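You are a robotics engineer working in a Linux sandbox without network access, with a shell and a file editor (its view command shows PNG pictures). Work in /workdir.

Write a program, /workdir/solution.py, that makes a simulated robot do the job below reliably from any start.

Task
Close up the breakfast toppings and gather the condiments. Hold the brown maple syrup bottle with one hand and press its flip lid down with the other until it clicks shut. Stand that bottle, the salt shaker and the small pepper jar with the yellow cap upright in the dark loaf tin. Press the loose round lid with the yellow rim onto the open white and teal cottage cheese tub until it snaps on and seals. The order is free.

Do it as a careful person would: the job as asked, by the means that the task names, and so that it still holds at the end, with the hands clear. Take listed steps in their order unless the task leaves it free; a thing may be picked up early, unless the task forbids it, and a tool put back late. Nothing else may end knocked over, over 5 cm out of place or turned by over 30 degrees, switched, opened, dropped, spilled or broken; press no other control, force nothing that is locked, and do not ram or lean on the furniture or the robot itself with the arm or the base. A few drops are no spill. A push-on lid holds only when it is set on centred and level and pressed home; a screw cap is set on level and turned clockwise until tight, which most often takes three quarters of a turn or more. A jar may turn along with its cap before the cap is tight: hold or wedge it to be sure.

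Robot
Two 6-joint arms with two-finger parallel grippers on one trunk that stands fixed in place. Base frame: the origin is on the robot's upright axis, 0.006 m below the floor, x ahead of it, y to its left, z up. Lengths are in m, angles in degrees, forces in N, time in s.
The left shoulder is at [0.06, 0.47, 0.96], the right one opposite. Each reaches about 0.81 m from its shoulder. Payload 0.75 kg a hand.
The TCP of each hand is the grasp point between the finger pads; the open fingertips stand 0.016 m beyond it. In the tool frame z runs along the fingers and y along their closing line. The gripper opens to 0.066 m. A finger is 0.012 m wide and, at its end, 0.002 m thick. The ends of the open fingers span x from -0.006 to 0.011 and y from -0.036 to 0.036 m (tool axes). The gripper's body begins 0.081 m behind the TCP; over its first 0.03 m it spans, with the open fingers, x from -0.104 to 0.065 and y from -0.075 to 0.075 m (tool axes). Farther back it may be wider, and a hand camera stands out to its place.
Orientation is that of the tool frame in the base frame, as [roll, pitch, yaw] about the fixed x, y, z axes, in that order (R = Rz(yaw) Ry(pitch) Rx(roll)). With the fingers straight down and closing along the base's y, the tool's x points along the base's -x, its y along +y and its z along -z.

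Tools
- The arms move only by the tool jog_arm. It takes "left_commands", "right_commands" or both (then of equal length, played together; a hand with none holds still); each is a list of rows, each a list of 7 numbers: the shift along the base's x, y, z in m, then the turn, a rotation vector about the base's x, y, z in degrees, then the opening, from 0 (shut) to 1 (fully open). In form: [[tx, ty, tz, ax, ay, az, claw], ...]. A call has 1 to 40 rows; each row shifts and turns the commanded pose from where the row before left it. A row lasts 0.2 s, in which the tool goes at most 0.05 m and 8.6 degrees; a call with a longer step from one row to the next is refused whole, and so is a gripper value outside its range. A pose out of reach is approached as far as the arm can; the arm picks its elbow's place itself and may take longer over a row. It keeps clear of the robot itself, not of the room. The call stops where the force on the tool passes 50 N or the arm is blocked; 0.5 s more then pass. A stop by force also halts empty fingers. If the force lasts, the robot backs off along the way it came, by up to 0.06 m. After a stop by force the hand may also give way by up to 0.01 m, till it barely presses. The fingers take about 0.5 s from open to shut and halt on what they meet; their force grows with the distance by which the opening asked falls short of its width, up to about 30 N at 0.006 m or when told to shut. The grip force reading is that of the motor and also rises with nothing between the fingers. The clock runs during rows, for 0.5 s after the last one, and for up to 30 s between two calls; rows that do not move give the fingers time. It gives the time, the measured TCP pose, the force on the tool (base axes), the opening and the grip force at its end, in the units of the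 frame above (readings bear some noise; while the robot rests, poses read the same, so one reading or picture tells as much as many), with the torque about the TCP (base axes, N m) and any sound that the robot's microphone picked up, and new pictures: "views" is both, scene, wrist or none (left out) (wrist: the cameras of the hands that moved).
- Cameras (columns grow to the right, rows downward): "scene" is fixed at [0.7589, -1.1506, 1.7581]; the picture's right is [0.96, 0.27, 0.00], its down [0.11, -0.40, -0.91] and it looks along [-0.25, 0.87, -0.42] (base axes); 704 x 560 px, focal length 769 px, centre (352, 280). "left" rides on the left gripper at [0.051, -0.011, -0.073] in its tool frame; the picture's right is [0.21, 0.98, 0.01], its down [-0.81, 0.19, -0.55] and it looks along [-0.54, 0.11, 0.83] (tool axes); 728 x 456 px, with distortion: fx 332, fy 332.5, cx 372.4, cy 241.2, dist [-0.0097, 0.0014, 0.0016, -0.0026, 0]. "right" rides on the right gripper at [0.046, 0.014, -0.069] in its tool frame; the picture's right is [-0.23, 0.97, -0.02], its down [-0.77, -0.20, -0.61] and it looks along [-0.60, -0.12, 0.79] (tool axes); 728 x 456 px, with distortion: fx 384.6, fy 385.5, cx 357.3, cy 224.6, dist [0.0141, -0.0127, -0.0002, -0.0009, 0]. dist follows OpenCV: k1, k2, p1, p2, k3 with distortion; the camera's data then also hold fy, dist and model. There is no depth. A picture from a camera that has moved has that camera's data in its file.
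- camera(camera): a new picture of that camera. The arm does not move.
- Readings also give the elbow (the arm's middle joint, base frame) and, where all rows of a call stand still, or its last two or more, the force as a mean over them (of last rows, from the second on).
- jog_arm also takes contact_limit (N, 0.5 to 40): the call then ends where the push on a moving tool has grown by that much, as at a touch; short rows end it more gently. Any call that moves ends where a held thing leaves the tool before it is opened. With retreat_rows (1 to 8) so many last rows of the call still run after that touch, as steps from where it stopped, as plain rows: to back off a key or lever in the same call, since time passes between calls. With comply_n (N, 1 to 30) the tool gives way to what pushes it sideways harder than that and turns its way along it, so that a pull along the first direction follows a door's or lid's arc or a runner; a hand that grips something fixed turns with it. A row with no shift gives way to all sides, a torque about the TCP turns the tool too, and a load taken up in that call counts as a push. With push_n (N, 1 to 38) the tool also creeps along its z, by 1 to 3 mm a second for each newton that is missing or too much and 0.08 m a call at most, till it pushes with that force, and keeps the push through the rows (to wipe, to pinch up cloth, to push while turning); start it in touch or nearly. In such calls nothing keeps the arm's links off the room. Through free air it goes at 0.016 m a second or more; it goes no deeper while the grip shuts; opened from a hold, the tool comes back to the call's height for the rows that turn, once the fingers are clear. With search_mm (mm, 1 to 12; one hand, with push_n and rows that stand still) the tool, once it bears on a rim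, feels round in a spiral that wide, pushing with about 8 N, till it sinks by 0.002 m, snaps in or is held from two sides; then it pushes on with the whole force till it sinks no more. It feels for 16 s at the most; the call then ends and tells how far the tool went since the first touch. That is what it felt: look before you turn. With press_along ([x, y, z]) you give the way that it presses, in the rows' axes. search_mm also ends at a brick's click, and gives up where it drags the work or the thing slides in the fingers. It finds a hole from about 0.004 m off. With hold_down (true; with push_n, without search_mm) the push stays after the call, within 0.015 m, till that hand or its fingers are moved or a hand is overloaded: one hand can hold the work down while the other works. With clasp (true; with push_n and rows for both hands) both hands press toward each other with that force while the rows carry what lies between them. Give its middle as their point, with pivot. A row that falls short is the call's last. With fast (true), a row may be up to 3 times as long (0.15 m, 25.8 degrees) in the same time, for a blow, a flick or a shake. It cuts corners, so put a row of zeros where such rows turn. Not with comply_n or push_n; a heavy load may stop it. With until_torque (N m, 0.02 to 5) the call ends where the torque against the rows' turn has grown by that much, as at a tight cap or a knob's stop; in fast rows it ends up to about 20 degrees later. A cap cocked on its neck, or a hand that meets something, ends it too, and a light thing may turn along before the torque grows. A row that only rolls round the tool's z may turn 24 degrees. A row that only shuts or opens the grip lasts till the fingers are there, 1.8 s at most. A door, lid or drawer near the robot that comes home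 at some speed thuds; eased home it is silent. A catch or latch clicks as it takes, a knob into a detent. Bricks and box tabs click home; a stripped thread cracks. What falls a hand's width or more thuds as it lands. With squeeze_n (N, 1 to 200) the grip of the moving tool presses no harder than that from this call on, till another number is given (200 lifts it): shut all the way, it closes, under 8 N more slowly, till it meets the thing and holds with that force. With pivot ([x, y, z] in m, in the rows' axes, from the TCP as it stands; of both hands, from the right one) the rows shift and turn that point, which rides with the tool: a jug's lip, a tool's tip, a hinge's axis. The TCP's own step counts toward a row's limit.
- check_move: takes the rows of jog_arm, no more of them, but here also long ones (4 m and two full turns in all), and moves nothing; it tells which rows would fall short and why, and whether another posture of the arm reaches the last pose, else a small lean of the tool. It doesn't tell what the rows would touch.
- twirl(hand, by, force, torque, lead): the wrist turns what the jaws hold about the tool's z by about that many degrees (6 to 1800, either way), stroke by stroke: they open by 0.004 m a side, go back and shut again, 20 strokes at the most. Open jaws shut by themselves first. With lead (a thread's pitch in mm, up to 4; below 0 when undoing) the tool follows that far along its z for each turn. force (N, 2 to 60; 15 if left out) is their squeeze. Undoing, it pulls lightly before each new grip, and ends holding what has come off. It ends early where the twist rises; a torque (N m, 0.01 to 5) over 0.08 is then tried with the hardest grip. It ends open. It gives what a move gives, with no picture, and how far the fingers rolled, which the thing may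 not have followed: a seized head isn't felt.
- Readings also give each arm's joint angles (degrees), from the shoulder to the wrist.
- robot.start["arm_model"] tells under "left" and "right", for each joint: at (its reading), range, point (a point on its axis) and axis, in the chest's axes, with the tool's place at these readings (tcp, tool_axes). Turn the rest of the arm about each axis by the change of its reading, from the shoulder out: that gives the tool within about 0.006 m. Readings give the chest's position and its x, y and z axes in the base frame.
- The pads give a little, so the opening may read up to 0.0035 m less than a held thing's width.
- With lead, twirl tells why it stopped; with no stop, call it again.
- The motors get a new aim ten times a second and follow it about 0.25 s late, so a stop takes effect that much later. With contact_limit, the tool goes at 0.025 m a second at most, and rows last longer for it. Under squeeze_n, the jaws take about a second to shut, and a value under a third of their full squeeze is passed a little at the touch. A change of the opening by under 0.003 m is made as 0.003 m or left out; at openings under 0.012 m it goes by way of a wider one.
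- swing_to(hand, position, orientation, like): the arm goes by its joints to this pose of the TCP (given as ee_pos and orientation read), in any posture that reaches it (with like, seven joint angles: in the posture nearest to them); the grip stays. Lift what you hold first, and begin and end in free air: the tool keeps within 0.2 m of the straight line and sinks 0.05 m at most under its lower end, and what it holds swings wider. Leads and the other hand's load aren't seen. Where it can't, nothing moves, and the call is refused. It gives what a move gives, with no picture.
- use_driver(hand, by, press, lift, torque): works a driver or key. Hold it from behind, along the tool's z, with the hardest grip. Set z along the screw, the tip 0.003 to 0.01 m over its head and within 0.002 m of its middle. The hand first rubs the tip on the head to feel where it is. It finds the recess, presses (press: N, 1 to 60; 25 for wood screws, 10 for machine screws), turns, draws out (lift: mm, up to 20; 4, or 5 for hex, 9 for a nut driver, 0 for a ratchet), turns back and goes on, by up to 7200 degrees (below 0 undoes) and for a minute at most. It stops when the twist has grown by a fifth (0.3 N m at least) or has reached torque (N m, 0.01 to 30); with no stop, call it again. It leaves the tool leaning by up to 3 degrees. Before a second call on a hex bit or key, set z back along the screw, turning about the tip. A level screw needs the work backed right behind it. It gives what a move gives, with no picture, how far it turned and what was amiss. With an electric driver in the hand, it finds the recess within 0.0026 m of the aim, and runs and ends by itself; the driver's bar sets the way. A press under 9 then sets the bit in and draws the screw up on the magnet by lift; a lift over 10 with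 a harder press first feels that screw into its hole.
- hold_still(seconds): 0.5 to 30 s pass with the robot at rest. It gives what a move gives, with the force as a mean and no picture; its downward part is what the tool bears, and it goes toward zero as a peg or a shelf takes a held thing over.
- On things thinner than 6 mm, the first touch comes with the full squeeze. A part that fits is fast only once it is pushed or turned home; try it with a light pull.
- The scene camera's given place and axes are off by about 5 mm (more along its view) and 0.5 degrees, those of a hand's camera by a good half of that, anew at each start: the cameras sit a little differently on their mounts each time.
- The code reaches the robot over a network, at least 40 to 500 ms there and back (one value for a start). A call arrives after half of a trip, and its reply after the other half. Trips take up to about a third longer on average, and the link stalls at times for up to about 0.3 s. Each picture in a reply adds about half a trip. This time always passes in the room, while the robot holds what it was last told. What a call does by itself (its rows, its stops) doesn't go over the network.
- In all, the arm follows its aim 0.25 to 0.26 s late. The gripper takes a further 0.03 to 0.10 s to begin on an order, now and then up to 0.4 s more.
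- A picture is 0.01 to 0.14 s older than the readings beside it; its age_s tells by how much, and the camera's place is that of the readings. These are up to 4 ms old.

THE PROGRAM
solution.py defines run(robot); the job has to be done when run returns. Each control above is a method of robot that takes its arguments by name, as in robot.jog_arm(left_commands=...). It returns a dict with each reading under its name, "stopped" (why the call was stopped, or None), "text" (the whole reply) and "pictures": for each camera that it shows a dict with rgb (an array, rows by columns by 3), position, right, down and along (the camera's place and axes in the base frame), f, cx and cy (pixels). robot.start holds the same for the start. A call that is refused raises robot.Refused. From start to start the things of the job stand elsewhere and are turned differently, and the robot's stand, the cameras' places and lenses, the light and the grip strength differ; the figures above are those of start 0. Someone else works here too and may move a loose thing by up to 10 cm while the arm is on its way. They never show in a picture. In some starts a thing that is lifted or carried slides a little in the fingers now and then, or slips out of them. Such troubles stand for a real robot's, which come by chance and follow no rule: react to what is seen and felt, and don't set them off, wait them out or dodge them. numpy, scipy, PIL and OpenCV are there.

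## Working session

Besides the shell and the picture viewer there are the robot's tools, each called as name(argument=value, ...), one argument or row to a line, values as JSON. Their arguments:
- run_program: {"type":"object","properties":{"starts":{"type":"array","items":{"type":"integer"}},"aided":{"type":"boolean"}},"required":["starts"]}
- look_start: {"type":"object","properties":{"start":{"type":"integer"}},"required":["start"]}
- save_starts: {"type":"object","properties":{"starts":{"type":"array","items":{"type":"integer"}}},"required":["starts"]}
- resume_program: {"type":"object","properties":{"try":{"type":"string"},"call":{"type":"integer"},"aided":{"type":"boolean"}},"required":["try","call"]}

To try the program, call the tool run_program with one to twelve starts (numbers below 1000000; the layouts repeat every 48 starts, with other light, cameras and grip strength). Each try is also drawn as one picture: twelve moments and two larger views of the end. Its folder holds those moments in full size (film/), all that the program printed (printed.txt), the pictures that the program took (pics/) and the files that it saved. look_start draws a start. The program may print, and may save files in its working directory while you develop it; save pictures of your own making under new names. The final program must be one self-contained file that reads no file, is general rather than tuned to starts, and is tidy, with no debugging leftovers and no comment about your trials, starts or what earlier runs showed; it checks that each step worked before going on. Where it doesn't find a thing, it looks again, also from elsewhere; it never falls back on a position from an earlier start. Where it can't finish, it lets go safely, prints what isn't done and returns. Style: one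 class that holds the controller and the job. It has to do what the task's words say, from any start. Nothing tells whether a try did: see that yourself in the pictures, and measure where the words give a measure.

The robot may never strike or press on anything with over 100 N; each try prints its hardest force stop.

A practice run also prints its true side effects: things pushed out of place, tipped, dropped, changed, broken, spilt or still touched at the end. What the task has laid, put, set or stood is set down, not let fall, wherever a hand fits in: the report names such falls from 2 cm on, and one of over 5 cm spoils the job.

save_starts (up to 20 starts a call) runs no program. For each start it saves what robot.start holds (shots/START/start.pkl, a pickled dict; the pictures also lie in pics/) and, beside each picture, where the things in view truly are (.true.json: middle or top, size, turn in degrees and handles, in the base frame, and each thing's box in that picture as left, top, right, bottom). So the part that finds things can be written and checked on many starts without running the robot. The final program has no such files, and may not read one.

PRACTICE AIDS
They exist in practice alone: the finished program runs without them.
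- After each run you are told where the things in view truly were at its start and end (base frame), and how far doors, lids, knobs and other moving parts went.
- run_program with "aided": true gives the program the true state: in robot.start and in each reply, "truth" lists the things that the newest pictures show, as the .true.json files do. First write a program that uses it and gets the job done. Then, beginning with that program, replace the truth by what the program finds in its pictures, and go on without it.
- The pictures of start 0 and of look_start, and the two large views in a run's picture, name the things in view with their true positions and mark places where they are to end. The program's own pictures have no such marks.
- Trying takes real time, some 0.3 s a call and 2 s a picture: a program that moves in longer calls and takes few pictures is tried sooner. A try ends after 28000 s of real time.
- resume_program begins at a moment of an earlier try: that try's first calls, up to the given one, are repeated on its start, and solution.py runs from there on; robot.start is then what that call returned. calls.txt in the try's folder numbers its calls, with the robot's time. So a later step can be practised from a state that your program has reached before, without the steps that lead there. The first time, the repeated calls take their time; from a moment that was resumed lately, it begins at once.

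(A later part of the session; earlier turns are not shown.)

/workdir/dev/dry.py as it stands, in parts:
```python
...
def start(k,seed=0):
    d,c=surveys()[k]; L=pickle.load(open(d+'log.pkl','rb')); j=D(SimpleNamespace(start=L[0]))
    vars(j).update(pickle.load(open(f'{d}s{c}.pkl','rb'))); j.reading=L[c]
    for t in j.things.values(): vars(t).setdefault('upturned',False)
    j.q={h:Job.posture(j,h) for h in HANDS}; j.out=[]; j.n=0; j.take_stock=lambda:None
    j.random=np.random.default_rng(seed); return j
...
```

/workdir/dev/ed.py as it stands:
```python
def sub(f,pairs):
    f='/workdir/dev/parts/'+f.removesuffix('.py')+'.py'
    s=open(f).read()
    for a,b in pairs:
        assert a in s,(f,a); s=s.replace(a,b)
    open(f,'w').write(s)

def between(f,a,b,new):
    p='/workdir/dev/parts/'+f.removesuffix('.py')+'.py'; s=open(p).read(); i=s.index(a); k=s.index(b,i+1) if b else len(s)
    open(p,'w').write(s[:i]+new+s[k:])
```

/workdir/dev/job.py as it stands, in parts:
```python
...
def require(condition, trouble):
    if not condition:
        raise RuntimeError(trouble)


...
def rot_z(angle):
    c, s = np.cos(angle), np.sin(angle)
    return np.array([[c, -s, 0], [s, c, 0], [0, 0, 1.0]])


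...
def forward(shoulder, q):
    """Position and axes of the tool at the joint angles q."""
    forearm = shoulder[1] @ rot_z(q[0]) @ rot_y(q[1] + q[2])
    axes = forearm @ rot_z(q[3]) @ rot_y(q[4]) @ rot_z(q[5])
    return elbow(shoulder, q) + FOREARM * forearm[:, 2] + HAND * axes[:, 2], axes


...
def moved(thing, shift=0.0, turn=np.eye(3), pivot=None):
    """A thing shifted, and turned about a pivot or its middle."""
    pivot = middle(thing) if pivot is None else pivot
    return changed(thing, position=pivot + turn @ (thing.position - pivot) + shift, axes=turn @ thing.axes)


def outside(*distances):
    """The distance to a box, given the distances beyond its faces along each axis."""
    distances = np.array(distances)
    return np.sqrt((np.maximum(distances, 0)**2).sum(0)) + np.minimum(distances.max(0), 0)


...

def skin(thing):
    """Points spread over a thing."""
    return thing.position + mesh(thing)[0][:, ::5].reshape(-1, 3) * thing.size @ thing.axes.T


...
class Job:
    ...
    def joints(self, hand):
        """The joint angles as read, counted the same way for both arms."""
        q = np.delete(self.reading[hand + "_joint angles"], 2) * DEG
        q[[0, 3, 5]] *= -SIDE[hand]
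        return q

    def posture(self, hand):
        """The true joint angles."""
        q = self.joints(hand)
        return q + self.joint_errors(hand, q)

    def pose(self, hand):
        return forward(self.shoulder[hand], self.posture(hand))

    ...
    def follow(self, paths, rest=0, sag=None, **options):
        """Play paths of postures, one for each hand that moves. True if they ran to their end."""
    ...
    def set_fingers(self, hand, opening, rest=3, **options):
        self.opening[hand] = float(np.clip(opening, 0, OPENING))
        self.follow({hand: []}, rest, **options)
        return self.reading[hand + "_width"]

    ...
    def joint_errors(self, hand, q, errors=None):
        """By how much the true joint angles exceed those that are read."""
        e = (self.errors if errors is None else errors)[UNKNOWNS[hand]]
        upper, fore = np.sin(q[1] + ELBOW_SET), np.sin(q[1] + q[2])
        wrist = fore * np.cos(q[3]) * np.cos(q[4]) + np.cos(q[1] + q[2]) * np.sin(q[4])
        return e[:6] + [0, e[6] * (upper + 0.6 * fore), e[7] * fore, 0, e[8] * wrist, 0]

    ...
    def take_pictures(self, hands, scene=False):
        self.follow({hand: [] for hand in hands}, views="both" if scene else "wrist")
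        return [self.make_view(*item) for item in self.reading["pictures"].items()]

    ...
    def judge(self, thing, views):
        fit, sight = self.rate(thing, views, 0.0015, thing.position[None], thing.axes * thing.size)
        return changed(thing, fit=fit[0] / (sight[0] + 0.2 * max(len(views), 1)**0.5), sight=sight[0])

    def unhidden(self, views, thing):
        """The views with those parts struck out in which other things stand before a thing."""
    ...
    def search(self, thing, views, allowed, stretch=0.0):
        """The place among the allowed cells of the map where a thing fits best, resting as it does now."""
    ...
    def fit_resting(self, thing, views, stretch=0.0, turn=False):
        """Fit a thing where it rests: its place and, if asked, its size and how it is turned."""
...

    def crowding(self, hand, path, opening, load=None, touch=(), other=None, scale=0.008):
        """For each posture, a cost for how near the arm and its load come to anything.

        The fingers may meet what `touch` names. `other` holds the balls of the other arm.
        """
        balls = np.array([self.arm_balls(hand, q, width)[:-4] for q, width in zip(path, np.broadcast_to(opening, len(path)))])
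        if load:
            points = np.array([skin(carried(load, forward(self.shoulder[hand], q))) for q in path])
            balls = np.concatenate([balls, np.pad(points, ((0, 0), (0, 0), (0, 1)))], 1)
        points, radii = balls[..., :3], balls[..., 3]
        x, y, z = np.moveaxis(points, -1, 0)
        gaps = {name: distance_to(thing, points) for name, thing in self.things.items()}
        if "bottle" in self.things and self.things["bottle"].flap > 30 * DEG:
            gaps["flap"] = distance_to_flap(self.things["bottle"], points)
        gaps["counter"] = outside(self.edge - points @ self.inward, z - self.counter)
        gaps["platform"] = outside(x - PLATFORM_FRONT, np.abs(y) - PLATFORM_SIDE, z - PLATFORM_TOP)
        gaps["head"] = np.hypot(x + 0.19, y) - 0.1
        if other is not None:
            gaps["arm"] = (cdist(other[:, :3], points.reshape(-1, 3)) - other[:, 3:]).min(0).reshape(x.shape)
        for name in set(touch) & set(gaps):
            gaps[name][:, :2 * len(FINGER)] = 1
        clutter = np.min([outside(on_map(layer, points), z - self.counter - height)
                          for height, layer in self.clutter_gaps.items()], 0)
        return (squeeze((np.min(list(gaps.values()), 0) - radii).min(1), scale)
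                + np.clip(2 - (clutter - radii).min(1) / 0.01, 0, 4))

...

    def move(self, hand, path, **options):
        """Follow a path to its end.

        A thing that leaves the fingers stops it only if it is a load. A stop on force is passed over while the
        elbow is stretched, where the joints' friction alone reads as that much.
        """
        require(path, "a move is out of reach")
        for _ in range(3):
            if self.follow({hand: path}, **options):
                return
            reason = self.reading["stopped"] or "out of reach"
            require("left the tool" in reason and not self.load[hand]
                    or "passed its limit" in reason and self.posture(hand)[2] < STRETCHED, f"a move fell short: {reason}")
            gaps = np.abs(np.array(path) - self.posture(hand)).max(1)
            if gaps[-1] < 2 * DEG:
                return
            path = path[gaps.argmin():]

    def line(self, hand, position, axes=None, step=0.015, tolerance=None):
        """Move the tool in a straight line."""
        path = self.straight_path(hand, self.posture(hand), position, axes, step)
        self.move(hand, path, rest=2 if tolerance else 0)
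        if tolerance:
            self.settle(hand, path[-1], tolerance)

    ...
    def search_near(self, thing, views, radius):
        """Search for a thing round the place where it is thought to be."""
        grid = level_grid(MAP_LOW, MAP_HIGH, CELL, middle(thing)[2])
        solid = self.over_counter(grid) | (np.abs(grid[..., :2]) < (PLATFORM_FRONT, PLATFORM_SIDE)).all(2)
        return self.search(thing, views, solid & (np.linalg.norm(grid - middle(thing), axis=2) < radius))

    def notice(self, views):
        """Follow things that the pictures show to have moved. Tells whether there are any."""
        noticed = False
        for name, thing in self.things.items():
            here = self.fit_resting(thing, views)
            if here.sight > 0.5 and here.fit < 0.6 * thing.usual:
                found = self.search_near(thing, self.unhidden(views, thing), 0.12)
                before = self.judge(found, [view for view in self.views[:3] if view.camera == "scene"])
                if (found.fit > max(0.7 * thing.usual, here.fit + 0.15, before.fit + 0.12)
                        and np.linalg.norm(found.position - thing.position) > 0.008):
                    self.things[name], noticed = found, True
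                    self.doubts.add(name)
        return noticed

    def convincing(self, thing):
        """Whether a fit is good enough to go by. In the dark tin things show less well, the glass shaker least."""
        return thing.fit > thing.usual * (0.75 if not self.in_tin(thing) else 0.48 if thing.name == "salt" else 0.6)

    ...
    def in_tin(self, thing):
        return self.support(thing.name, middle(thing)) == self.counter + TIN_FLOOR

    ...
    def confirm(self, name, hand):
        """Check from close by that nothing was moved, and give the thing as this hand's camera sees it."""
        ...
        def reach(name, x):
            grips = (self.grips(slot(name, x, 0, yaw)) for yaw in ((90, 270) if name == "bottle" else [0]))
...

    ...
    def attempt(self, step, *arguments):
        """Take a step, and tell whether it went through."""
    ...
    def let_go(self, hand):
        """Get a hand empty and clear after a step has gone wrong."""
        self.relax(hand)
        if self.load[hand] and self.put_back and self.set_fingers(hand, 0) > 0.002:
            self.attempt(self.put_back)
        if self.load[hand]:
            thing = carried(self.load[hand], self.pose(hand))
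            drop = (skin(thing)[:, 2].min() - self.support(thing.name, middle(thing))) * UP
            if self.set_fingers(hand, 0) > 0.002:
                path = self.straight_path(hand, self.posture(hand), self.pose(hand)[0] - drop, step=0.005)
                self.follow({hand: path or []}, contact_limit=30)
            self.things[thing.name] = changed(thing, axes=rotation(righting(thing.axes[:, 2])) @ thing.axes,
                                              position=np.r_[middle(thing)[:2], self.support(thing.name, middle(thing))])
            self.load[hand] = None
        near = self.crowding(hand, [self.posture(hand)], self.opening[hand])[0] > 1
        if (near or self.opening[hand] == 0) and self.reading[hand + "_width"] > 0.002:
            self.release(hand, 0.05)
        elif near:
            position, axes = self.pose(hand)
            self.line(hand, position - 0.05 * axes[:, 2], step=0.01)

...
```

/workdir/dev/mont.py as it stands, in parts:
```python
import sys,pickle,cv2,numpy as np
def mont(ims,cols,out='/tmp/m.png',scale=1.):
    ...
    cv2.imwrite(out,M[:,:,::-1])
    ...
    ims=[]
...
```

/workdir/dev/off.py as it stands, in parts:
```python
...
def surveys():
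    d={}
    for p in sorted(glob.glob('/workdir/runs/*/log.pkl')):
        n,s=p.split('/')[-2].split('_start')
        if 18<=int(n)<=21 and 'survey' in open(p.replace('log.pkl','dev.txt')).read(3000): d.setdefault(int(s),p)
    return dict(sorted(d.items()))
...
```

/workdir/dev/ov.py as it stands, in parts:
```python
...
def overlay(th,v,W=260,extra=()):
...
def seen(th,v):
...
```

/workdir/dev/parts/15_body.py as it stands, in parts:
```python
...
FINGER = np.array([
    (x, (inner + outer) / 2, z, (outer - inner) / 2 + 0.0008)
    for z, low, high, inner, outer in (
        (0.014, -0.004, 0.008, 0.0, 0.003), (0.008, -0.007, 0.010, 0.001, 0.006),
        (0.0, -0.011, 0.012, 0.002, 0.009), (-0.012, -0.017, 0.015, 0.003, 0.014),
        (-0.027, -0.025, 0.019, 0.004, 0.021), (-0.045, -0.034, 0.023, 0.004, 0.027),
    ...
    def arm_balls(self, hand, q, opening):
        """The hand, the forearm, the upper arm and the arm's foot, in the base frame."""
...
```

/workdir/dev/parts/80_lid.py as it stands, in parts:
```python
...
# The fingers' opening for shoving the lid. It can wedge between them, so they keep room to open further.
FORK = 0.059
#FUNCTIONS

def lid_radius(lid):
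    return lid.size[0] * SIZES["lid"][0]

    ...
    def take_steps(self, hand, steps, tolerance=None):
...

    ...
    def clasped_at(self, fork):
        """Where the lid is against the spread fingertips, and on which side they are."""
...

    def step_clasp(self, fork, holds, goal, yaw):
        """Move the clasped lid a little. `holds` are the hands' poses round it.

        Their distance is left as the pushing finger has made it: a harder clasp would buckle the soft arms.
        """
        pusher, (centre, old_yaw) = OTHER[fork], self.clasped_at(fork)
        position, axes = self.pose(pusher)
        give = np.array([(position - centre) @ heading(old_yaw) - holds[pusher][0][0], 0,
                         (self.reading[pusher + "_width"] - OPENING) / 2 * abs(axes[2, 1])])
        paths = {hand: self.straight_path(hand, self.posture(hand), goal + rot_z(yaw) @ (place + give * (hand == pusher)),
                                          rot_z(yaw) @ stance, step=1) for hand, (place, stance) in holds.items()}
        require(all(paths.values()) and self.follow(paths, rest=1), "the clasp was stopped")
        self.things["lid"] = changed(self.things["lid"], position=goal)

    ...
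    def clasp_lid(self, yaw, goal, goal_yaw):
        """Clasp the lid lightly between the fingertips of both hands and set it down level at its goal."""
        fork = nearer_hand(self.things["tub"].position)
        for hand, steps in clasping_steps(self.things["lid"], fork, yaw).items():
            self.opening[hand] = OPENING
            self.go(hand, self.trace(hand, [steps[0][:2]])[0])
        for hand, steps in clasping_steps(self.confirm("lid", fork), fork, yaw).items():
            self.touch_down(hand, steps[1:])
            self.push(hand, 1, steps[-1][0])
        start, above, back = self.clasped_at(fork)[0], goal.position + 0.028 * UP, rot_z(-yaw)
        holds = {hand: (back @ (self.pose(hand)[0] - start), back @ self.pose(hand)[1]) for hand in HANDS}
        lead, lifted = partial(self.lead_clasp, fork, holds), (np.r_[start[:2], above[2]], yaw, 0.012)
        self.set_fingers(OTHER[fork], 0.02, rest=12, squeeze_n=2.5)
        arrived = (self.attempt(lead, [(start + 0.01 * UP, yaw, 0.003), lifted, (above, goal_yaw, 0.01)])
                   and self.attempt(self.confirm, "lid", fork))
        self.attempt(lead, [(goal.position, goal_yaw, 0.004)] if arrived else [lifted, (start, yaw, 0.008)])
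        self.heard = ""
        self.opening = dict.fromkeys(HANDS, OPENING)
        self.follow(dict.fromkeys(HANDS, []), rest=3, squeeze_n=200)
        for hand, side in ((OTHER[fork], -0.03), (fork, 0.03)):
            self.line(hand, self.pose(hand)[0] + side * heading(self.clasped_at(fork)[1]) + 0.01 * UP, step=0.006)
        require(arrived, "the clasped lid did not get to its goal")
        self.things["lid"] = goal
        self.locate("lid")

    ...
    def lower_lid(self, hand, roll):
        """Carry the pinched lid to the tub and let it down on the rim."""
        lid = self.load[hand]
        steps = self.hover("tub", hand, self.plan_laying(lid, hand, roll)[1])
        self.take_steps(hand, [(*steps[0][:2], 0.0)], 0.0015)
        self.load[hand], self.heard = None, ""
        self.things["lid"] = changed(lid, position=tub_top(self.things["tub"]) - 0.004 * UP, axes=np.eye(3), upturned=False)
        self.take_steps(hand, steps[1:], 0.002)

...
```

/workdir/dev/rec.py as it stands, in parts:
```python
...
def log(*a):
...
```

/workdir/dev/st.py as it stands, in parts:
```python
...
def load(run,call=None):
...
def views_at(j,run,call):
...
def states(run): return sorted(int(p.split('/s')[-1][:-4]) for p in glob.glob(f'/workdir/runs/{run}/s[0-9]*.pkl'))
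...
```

```bash
cd /workdir/dev; export OMP_NUM_THREADS=1 OPENBLAS_NUM_THREADS=1; cat parts/15_body.py; grep -h -o "stopped in row [0-9]* ([a-z ]*): [a-z (]*" ../runs/0[456]*/dev.txt | sed 's/row [0-9]* ([a-z ]*)//' | sort | uniq -c; python - <<'EOF'
from st import *
rows=[]
for p in sorted(glob.glob('/workdir/runs/*/log.pkl')):
    run=p.split('/')[-2]
    if int(run[:3])<41 or not states(run): continue
    try: j=load(run); T=open(p.replace('log.pkl','dev.txt')).read()
    except Exception as e: continue
    true=dict(j.shoulder)
    for m in re.finditer(r'^  #(\d+) \S+ (\S+) ',T,re.M):
        c=int(m[1])
        if c>=len(j.L): continue
        j.reading=r=j.L[c]
        for h in HANDS:
            if r[h+'_ee_pos'][0]>.35 or r[h+'_ee_pos'][2]>.93: continue
            def gap(q):
                b=j.arm_balls(h,q,r[h+'_width'])[:-4]; x,y,z,R=b.T
                g=outside(x-PLATFORM_FRONT,np.abs(y)-PLATFORM_SIDE,z-PLATFORM_TOP)-R; n=2*len(FINGER)
                return round(g[:n].min()*1e3),int(g[:n].argmin()),round(g[n:].min()*1e3)
            j.shoulder=dict(SHOULDER); a=gap(j.joints(h)); j.shoulder=true; b=gap(j.posture(h))
            hit=re.search(h+" hand out of reach.*robot's body; short by (\S+)",r['text'])
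            rows.append((min(a[0],a[2]),run,c,m[2][-22:],h,a,b,hit and hit[1]))
print('HIT'); [print(r[1:]) for r in rows if r[-1]]
print('FREE'); seen=set()
for r in sorted(rows,key=first):
    if not r[-1] and r[1] not in seen and len(seen)<14: seen.add(r[1]); print(r[1:])
EOF
```

```text
#CONSTANTS

# The hand as balls (x, y, z, radius) in the tool frame. A finger is given by cross-sections: z, its
# span in x and its span in y from the pad outwards.
FINGER = np.array([
    (x, (inner + outer) / 2, z, (outer - inner) / 2 + 0.0008)
    for z, low, high, inner, outer in (
        (0.014, -0.004, 0.008, 0.0, 0.003), (0.008, -0.007, 0.010, 0.001, 0.006),
        (0.0, -0.011, 0.012, 0.002, 0.009), (-0.012, -0.017, 0.015, 0.003, 0.014),
        (-0.027, -0.025, 0.019, 0.004, 0.021), (-0.045, -0.034, 0.023, 0.004, 0.027),
        (-0.064, -0.030, 0.018, 0.003, 0.024))
    for x in np.linspace(low + (outer - inner) / 2, high - (outer - inner) / 2, 3)])
PALM = np.array(
    [(x, y, -0.086, 0.017) for x in (-0.021, 0.008) for y in np.linspace(-0.064, 0.064, 6)]
    + [(x, y, z, 0.018) for x, z in ((-0.092, -0.111), (-0.066, -0.121)) for y in (-0.012, 0.012)]
    + [(-0.006, 0.0, z, 0.037) for z in (-0.122, -0.16, -0.2)])
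#INIT
        self.mount = {}
        for hand in HANDS:
            position, axes = forward(SHOULDER[hand], self.joints(hand))
            self.mount[hand] = (robot.start["pictures"][hand]["position"] - position) @ axes
#BODY

    def hand_balls(self, hand, opening):
        """Both fingers, the camera and the palm, in the tool frame."""
        finger = FINGER + [0, opening / 2, 0, 0]
        camera = [*(self.mount[hand] + [0.005, 0, -0.008]), 0.015]
        return np.vstack([finger, finger * [1, -1, 1, 1], camera, PALM])

    def arm_balls(self, hand, q, opening):
        """The hand, the forearm, the upper arm and the arm's foot, in the base frame."""
        shoulder = self.shoulder[hand]
        position, axes = forward(shoulder, q)
        balls, bend = self.hand_balls(hand, opening), elbow(shoulder, q)
        balls[:, :3] = position + balls[:, :3] @ axes.T
        parts = np.arange(1, 7)[:, None] / 6
        forearm = balls[-1] + parts * ([*bend, 0.045] - balls[-1])
        upper = forearm[-1] + parts * ([*shoulder[0], 0.06] - forearm[-1])
        return np.vstack([balls, forearm, upper, [*(shoulder[0] - 0.09 * UP), 0.085]])
      7 stopped in : the arm was blocked (hand on something outside
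      2 stopped in : the force on the tool changed by as much as was asked
     18 stopped in : the force on the tool passed its limit at 
    234 stopped in : the held thing left the tool
HIT
('053_start37', 191, 'take_steps/line/settle', 'right', (9, 20, 7), (2, 17, 6), '0.009')
('053_start37', 216, 'ch_lid/take_steps/line', 'right', (3, 17, 16), (-2, 17, 17), '0.004')
('053_start37', 230, 'take_steps/line/settle', 'right', (5, 17, 12), (0, 17, 13), '0.004')
('057_start37', 164, '/step_clasp/step_clasp', 'right', (3, 21, 79), (4, 21, 79), '0.004')
('063_start1003', 174, '/step_clasp/step_clasp', 'right', (2, 21, 78), (5, 21, 80), '0.006')
('063_start1006', 164, 'ch_lid/take_steps/line', 'right', (1, 14, 33), (4, 14, 31), '0.008')
('063_start1006', 177, 'ch_lid/take_steps/line', 'right', (-4, 14, 28), (3, 14, 27), '0.006')
('063_start1006', 190, 'ch_lid/take_steps/line', 'right', (0, 10, 33), (3, 14, 32), '0.009')
('063_start1006', 203, 'ch_lid/take_steps/line', 'right', (1, 14, 33), (4, 14, 32), '0.007')
('063_start1021', 248, '/step_clasp/step_clasp', 'right', (4, 21, 80), (7, 21, 82), '0.003')
FREE
('063_start1006', 179, 'go/release/set_fingers', 'right', (-5, 14, 29), (1, 14, 27), None)
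('063_start1021', 249, 'empt/lay_lid/clasp_lid', 'left', (-3, 0, 40), (0, 2, 41), None)
('061_start18', 140, 'ch_lid/take_steps/line', 'right', (0, 14, 34), (2, 12, 33), None)
('057_start37', 164, '/step_clasp/step_clasp', 'left', (2, 2, 36), (-1, 2, 36), None)
('062_start25', 128, 'ch_lid/take_steps/line', 'right', (2, 14, 19), (7, 14, 21), None)
('053_start37', 217, 'attempt/let_go/relax', 'right', (3, 17, 16), (-2, 17, 16), None)
('056_start12', 186, '/clasp_lid/set_fingers', 'left', (3, 0, 41), (-3, 2, 38), None)
('060_start5', 138, 'take_steps/line/settle', 'right', (3, 14, 22), (1, 14, 22), None)
('063_start1003', 173, '/step_clasp/step_clasp', 'right', (3, 21, 79), (6, 21, 80), None)
('063_start1020', 175, 'empt/lay_lid/clasp_lid', 'left', (3, 0, 41), (-2, 2, 39), None)
('061_start19', 122, 'ch_lid/take_steps/line', 'right', (4, 14, 27), (9, 12, 26), None)
('063_start1000', 160, 'ch_lid/take_steps/line', 'right', (12, 20, 7), (20, 17, 11), None)
('063_start1004', 156, 'ch_lid/take_steps/line', 'right', (9, 15, 14), (8, 17, 15), None)
('060_start16', 151, 'take_steps/line/settle', 'right', (24, 18, 10), (19, 18, 7), None)<stdin>:20: SyntaxWarning: invalid escape sequence '\S'
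```

```bash
cd /workdir/dev; export OMP_NUM_THREADS=1 OPENBLAS_NUM_THREADS=1; grep -B1 "NOTICED\|LOCATED salt" ../runs/063_start1030/dev.txt | cut -c1-140; grep "TRUE salt" ../runs/063_start1030/dev.txt | tail -2;  grep -h -B1 "was blocked" ../runs/0[456]*/dev.txt | grep blocked | cut -c1-130; python - <<'EOF'
from st import *
run='063_start1030'; T=open(f'/workdir/runs/{run}/dev.txt').read()
c=int(re.findall(r'#(\d+) [^\n]*\nNOTICED',T)[0]); s=[k for k in states(run) if k<c][-1]; j=load(run,s); j2=load(run,[k for k in states(run) if k>c][0])
ims=[]
for v in views_at(j,run,c):
    t=j.things['salt']; u=j.unhidden([v],t)
    for x in (t,j2.things['salt']): f=j.judge(x,u); print(v.camera,x.position,round(f.fit,2),round(f.sight,2))
    ims.append(overlay(j.things['tin'],v,480,[t,j2.things['salt']]))
mont(ims,2)
EOF
```

```text
  #41 118.0 locate/look_at/take_pictures l1 [0.5733, 0.403, 0.9888] F[-5.7, -1.4, 0.7] w0.066 0.0  
LOCATED salt [0.5789 0.3282 0.8075] yaw61 tilt0.0 fit0.37/0.41 s2.7 shift [1.5 0.5 0. ]
--
  #67 192.7 confirm/confirm/take_pictures r1 [0.2132, 0.0741, 0.908] F[-1.5, -16.5, 4.5] w0.066 0.0  
NOTICED salt [0.6837 0.3032 0.8025] yaw61 tilt0.0 fit0.37/0.41 s1.0
--
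  #80 232.0 locate/look_at/take_pictures l1 [0.5414, 0.3397, 0.9935] F[16.2, -1.8, -0.3] w0.0658 0.0  
LOCATED salt [0.5797 0.3278 0.8082] yaw0 tilt0.0 fit0.36/0.41 s6.1 shift [-104.    24.7    5.7]
--
  #87 272.2 confirm/confirm/take_pictures r1 [0.2144, 0.0712, 0.9069] F[-1.6, -14.5, 4.9] w0.066 0.0  
NOTICED salt [0.6774 0.2987 0.8032] yaw0 tilt0.0 fit0.38/0.41 s1.0
--
  #100 312.1 locate/look_at/take_pictures l1 [0.5554, 0.1986, 1.006] F[1.4, -2.6, 5.3] w0.0658 0.2  
LOCATED salt [0.5794 0.3278 0.8082] yaw0 tilt0.0 fit0.35/0.41 s5.8 shift [-98.   29.1   5. ]
      TRUE salt shaker [0.576, 0.327, 0.859] by [ 2. -1. -6.] tilt 1 yaw -36.0 
      TRUE salt shaker [0.577, 0.328, 0.847] by [  1.   1. -12.] tilt 1 yaw -36.0 
  #178 442.6 clasp_lid/move_clasp/move_clasp l2 [0.3235, -0.0765, 0.826] F[5.7, -6.1, 0.0] w0.0 18.4 r2 [0.2972, -0.1628, 0.8622] 
  #177 445.9 clasp_lid/move_clasp/move_clasp l2 [0.3177, -0.0915, 0.8208] F[5.1, -6.0, -0.4] w0.0223 2.9 r2 [0.2922, -0.1702, 0.84
  #265 619.1 pinch_lid/take_steps/line r1 [0.1953, -0.1215, 0.8372] F[0.5, -0.3, -1.6] w0.0289 0.0 stopped in row 1 (right hand): 
TROUBLE RuntimeError('a move fell short: stopped in row 1 (right hand): the arm was blocked (hand on something outside); the comma
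scene [0.5789 0.3282 0.8075] 0.25 0.72
scene [0.6837 0.3032 0.8025] 0.2 0.36
right [0.5789 0.3282 0.8075] 0.08 0.4
right [0.6837 0.3032 0.8025] 0.43 0.6
```

View /tmp/m.png

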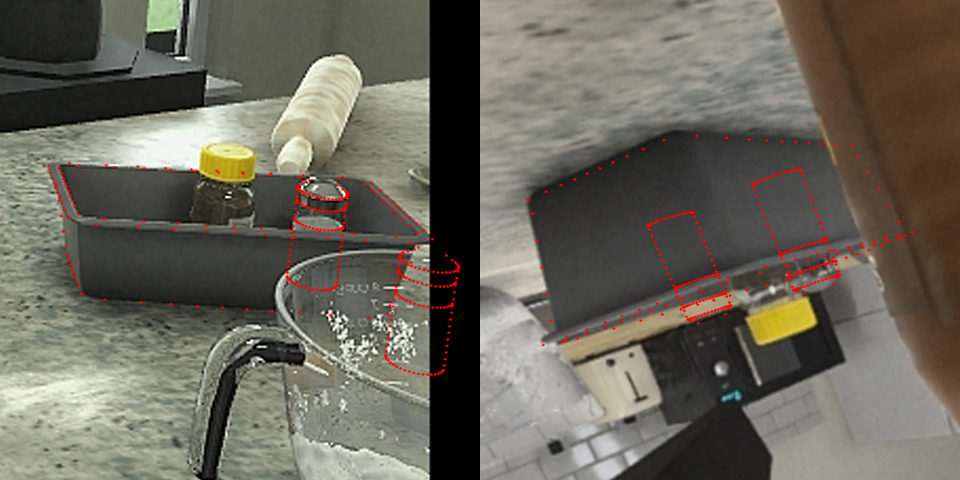

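```bash
cd /workdir/dev; export OMP_NUM_THREADS=1 OPENBLAS_NUM_THREADS=1; python - <<'EOF'
from ed import *
between('50_plan','    def notice(self','    def convincing','''    def notice(self, views):
        """Follow things that the pictures show to have moved. Tells whether there are any."""
        riders = [thing for thing in self.things.values() if self.in_tin(thing)]
        for thing in [thing for thing in self.things.values() if not self.in_tin(thing)]:
            here = self.fit_resting(thing, views)
            if here.sight > 0.5 and here.fit < 0.6 * thing.usual:
                found = self.search_near(thing, self.unhidden(views, thing), 0.12)
                before = self.judge(found, [view for view in self.views[:3] if view.camera == "scene"])
                shift, least = found.position - thing.position, max(here.fit + 0.15, before.fit + 0.12)
                if found.fit > max(0.7 * thing.usual, least) and np.linalg.norm(shift) > 0.008:
                    for other in [found, *(moved(rider, shift) for rider in riders if thing.name == "tin")]:
                        self.things[other.name] = other
                        self.doubts.add(other.name)
                    return True
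        return False

''')
between('50_plan','    def move(self','    def line(self','''    def harmless(self, hand, stop):
        """Whether a move may go on after a stop. With a stretched elbow, friction alone reads as a great force."""
        return ("left the tool" in stop and not self.load[hand]
                or "passed its limit" in stop and self.posture(hand)[2] < STRETCHED
                or "was blocked" in stop and np.linalg.norm(self.reading[hand + "_contact_force"]) < 12)

    def move(self, hand, path, **options):
        """Follow a path to its end, or to within a few millimetres of it where the arm can go no further."""
        require(path, "a move is out of reach")
        for _ in range(3):
            if self.follow({hand: path}, **options):
                return
            stop, gaps = self.reading["stopped"] or "", np.abs(np.array(path) - self.posture(hand)).max(1)
            if not stop and np.linalg.norm(forward(self.shoulder[hand], path[-1])[0] - self.pose(hand)[0]) < 0.009:
                return
            require(self.harmless(hand, stop), f"a move fell short: {stop or 'out of reach'}")
            if gaps[-1] < 2 * DEG:
                return
            path = path[gaps.argmin():]
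        raise RuntimeError("a move keeps being stopped")

''')
sub('50_plan',[('''        gaps["platform"] = outside(x - PLATFORM_FRONT, np.abs(y) - PLATFORM_SIDE, z - PLATFORM_TOP)
''','''        gaps["platform"] = self.platform_gaps(hand, path, points)
'''),('''    def crowding(self, hand''','''    def platform_gaps(self, hand, path, points):
        """Distances of an arm's points to the platform: the true ones, or those by which the robot guards itself."""
        gaps = distance_to_platform(points)
        for index in np.flatnonzero(gaps[:, :2 * len(FINGER)].min(1) < 0.05):
            q = path[index]
            position, axes = forward(self.shoulder[hand], q)
            read, read_axes = forward(SHOULDER[hand], q - self.joint_errors(hand, q))
            guarded = distance_to_platform(read + (points[index] - position) @ axes @ read_axes.T) - 0.003
            gaps[index, :HAND_BALLS] = np.minimum(gaps[index], guarded)[:HAND_BALLS]
        return gaps

    def crowding(self, hand'''),('''def skin(thing):''','''def distance_to_platform(points):
    x, y, z = np.moveaxis(points, -1, 0)
    return outside(x - PLATFORM_FRONT, np.abs(y) - PLATFORM_SIDE, z - PLATFORM_TOP)


def skin(thing):''')])
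sub('15_body',[('#INIT','HAND_BALLS = 2 * len(FINGER) + 1 + len(PALM)\n#INIT')])
sub('90_job',[('''        if self.load[hand] and self.put_back and self.set_fingers(hand, 0) > 0.002:
            self.attempt(self.put_back)
''','''        for _ in range(2):
            if self.load[hand] and self.put_back and self.set_fingers(hand, 0) > 0.002:
                self.attempt(self.put_back)
''')])
sub('80_lid',[('''        require(all(paths.values()) and self.follow(paths, rest=1), "the clasp was stopped")
''','''        require(all(paths.values()), "the clasp is out of reach")
        self.follow(paths, rest=1)
        require(not self.reading["stopped"], "the clasp was stopped")
        require(self.reading[pusher + "_width"] > CLASP + 0.006, "the lid slipped out of the clasp")
'''),('FORK = 0.059\n','''FORK = 0.059

# The opening towards which a finger presses against the clasped lid.
CLASP = 0.02
'''),('''        self.take_steps(hand, [(*steps[0][:2], 0.0)], 0.0015)
''','''        self.take_steps(hand, [(*steps[0][:2], 0.0)], 0.0015)
        self.confirm("tub", hand)
''')])
between('80_lid','''        start, above, back = self.clasped_at''','''        self.heard = ""
        self.opening = dict''','''        start, back = self.clasped_at(fork)[0], rot_z(-yaw)
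        holds = {hand: (back @ (self.pose(hand)[0] - start), back @ self.pose(hand)[1]) for hand in HANDS}
        lead, height = partial(self.lead_clasp, fork, holds), goal.position[2] + 0.028
        lifted, above = (np.r_[start[:2], height], yaw, 0.012), (np.r_[goal.position[:2], height], goal_yaw, 0.01)

        def bring():
            for corners in ([(start + 0.01 * UP, yaw, 0.003), lifted, above], [(goal.position, goal_yaw, 0.004)]):
                lead(corners)
                require(not self.notice(self.take_pictures([fork], scene=True)), "something was moved")

        self.set_fingers(OTHER[fork], CLASP, rest=12, squeeze_n=2.5)
        arrived = self.attempt(bring)
        if not arrived:
            here, here_yaw = self.clasped_at(fork)
            self.attempt(lead, [(np.r_[here[:2], height], here_yaw, 0.008), lifted, (start, yaw, 0.008)])
''')
EOF
grep -n "def clasp_lid" -A42 parts/80_lid.py; grep -h -A3 "STEP confirm" ../runs/0[56]*/dev.txt | grep CONFIRM | cut -c1-120
```

```text
254:    def clasp_lid(self, yaw, goal, goal_yaw):
255-        """Clasp the lid lightly between the fingertips of both hands and set it down level at its goal."""
256-        fork = nearer_hand(self.things["tub"].position)
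257-        for hand, steps in clasping_steps(self.things["lid"], fork, yaw).items():
258-            self.opening[hand] = OPENING
259-            self.go(hand, self.trace(hand, [steps[0][:2]])[0])
260-        for hand, steps in clasping_steps(self.confirm("lid", fork), fork, yaw).items():
261-            self.touch_down(hand, steps[1:])
262-            self.push(hand, 1, steps[-1][0])
263-        start, back = self.clasped_at(fork)[0], rot_z(-yaw)
264-        holds = {hand: (back @ (self.pose(hand)[0] - start), back @ self.pose(hand)[1]) for hand in HANDS}
265-        lead, height = partial(self.lead_clasp, fork, holds), goal.position[2] + 0.028
266-        lifted, above = (np.r_[start[:2], height], yaw, 0.012), (np.r_[goal.position[:2], height], goal_yaw, 0.01)
267-
268-        def bring():
269-            for corners in ([(start + 0.01 * UP, yaw, 0.003), lifted, above], [(goal.position, goal_yaw, 0.004)]):
270-                lead(corners)
271-                require(not self.notice(self.take_pictures([fork], scene=True)), "something was moved")
272-
273-        self.set_fingers(OTHER[fork], CLASP, rest=12, squeeze_n=2.5)
274-        arrived = self.attempt(bring)
275-        if not arrived:
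276-            here, here_yaw = self.clasped_at(fork)
277-            self.attempt(lead, [(np.r_[here[:2], height], here_yaw, 0.008), lifted, (start, yaw, 0.008)])
278-        self.heard = ""
279-        self.opening = dict.fromkeys(HANDS, OPENING)
280-        self.follow(dict.fromkeys(HANDS, []), rest=3, squeeze_n=200)
281-        for hand, side in ((OTHER[fork], -0.03), (fork, 0.03)):
282-            self.line(hand, self.pose(hand)[0] + side * heading(self.clasped_at(fork)[1]) + 0.01 * UP, step=0.006)
283-        require(arrived, "the clasped lid did not get to its goal")
284-        self.things["lid"] = goal
285-        self.locate("lid")
286-
287-    def lay_lid(self):
288-        """Bring the lid a stage nearer to lying on the tub, with one hand where there is room for that."""
289-        lid = self.things["lid"]
290-        cost, hand, spot, stance = self.plan_pinch(lid)
291-        lay = partial(self.pinch_lid, hand, stance)
292-        if cost > 7 and not lid.upturned and self.over_counter(lid.position):
293-            (taking, yaw, start), (leaving, goal_yaw, goal) = self.plan_clasp(lid), self.plan_unclasp(lid)
294-            if taking + leaving < 2 * cost - 4:
295-                cost, spot, lay = max(taking, leaving), start, partial(self.clasp_lid, yaw, goal, goal_yaw)
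296-        require(cost < 20, "there is no room to take the lid")
CONFIRM lid [ 0.4198 -0.1683  0.9191] yaw0 tilt0.0 fit0.77/0.77 s8.4 shift [1.2 0.5 0. ]
CONFIRM lid [ 0.481  -0.11    0.9206] yaw0 tilt0.0 fit0.82/0.82 s11.3 shift [-0.2 -0.3  0. ]
CONFIRM lid [ 0.4232 -0.0466  0.932 ] yaw0 tilt0.0 fit0.76/0.76 s10.3 shift [-1.4  0.8  0. ]
CONFIRM lid [ 0.4277 -0.1163  0.9126] yaw0 tilt0.0 fit0.81/0.81 s11.3 shift [ 0.2 -0.5  0. ]
CONFIRM lid [ 0.164  -0.1182  0.861 ] yaw0 tilt0.0 fit0.76/0.77 s2.0 shift [0.3 1.8 0. ]
CONFIRM lid [ 0.1653 -0.1188  0.861 ] yaw0 tilt0.0 fit0.79/0.79 s10.4 shift [0.3 1.2 0. ]
CONFIRM lid [ 0.4537 -0.138   0.9261] yaw0 tilt0.0 fit0.82/0.81 s3.0 shift [-0.4  0.2  0. ]
CONFIRM lid [ 0.1635 -0.1202  0.861 ] yaw0 tilt0.0 fit0.80/0.76 s3.0 shift [-0.3 -0.2  0. ]
CONFIRM lid [ 0.1634 -0.1198  0.861 ] yaw0 tilt0.0 fit0.74/0.70 s2.0 shift [-0.1  0.2  0. ]
CONFIRM lid [ 0.1653 -0.1188  0.861 ] yaw0 tilt0.0 fit0.76/0.72 s2.7 shift [0.5 1.2 0. ]
CONFIRM lid [ 0.4832 -0.1084  0.9192] yaw0 tilt0.0 fit0.81/0.81 s10.9 shift [1.2 1.2 0. ]
CONFIRM lid [ 0.4241 -0.0466  0.9309] yaw0 tilt0.0 fit0.76/0.76 s10.5 shift [-0.7 -0.   0. ]
```

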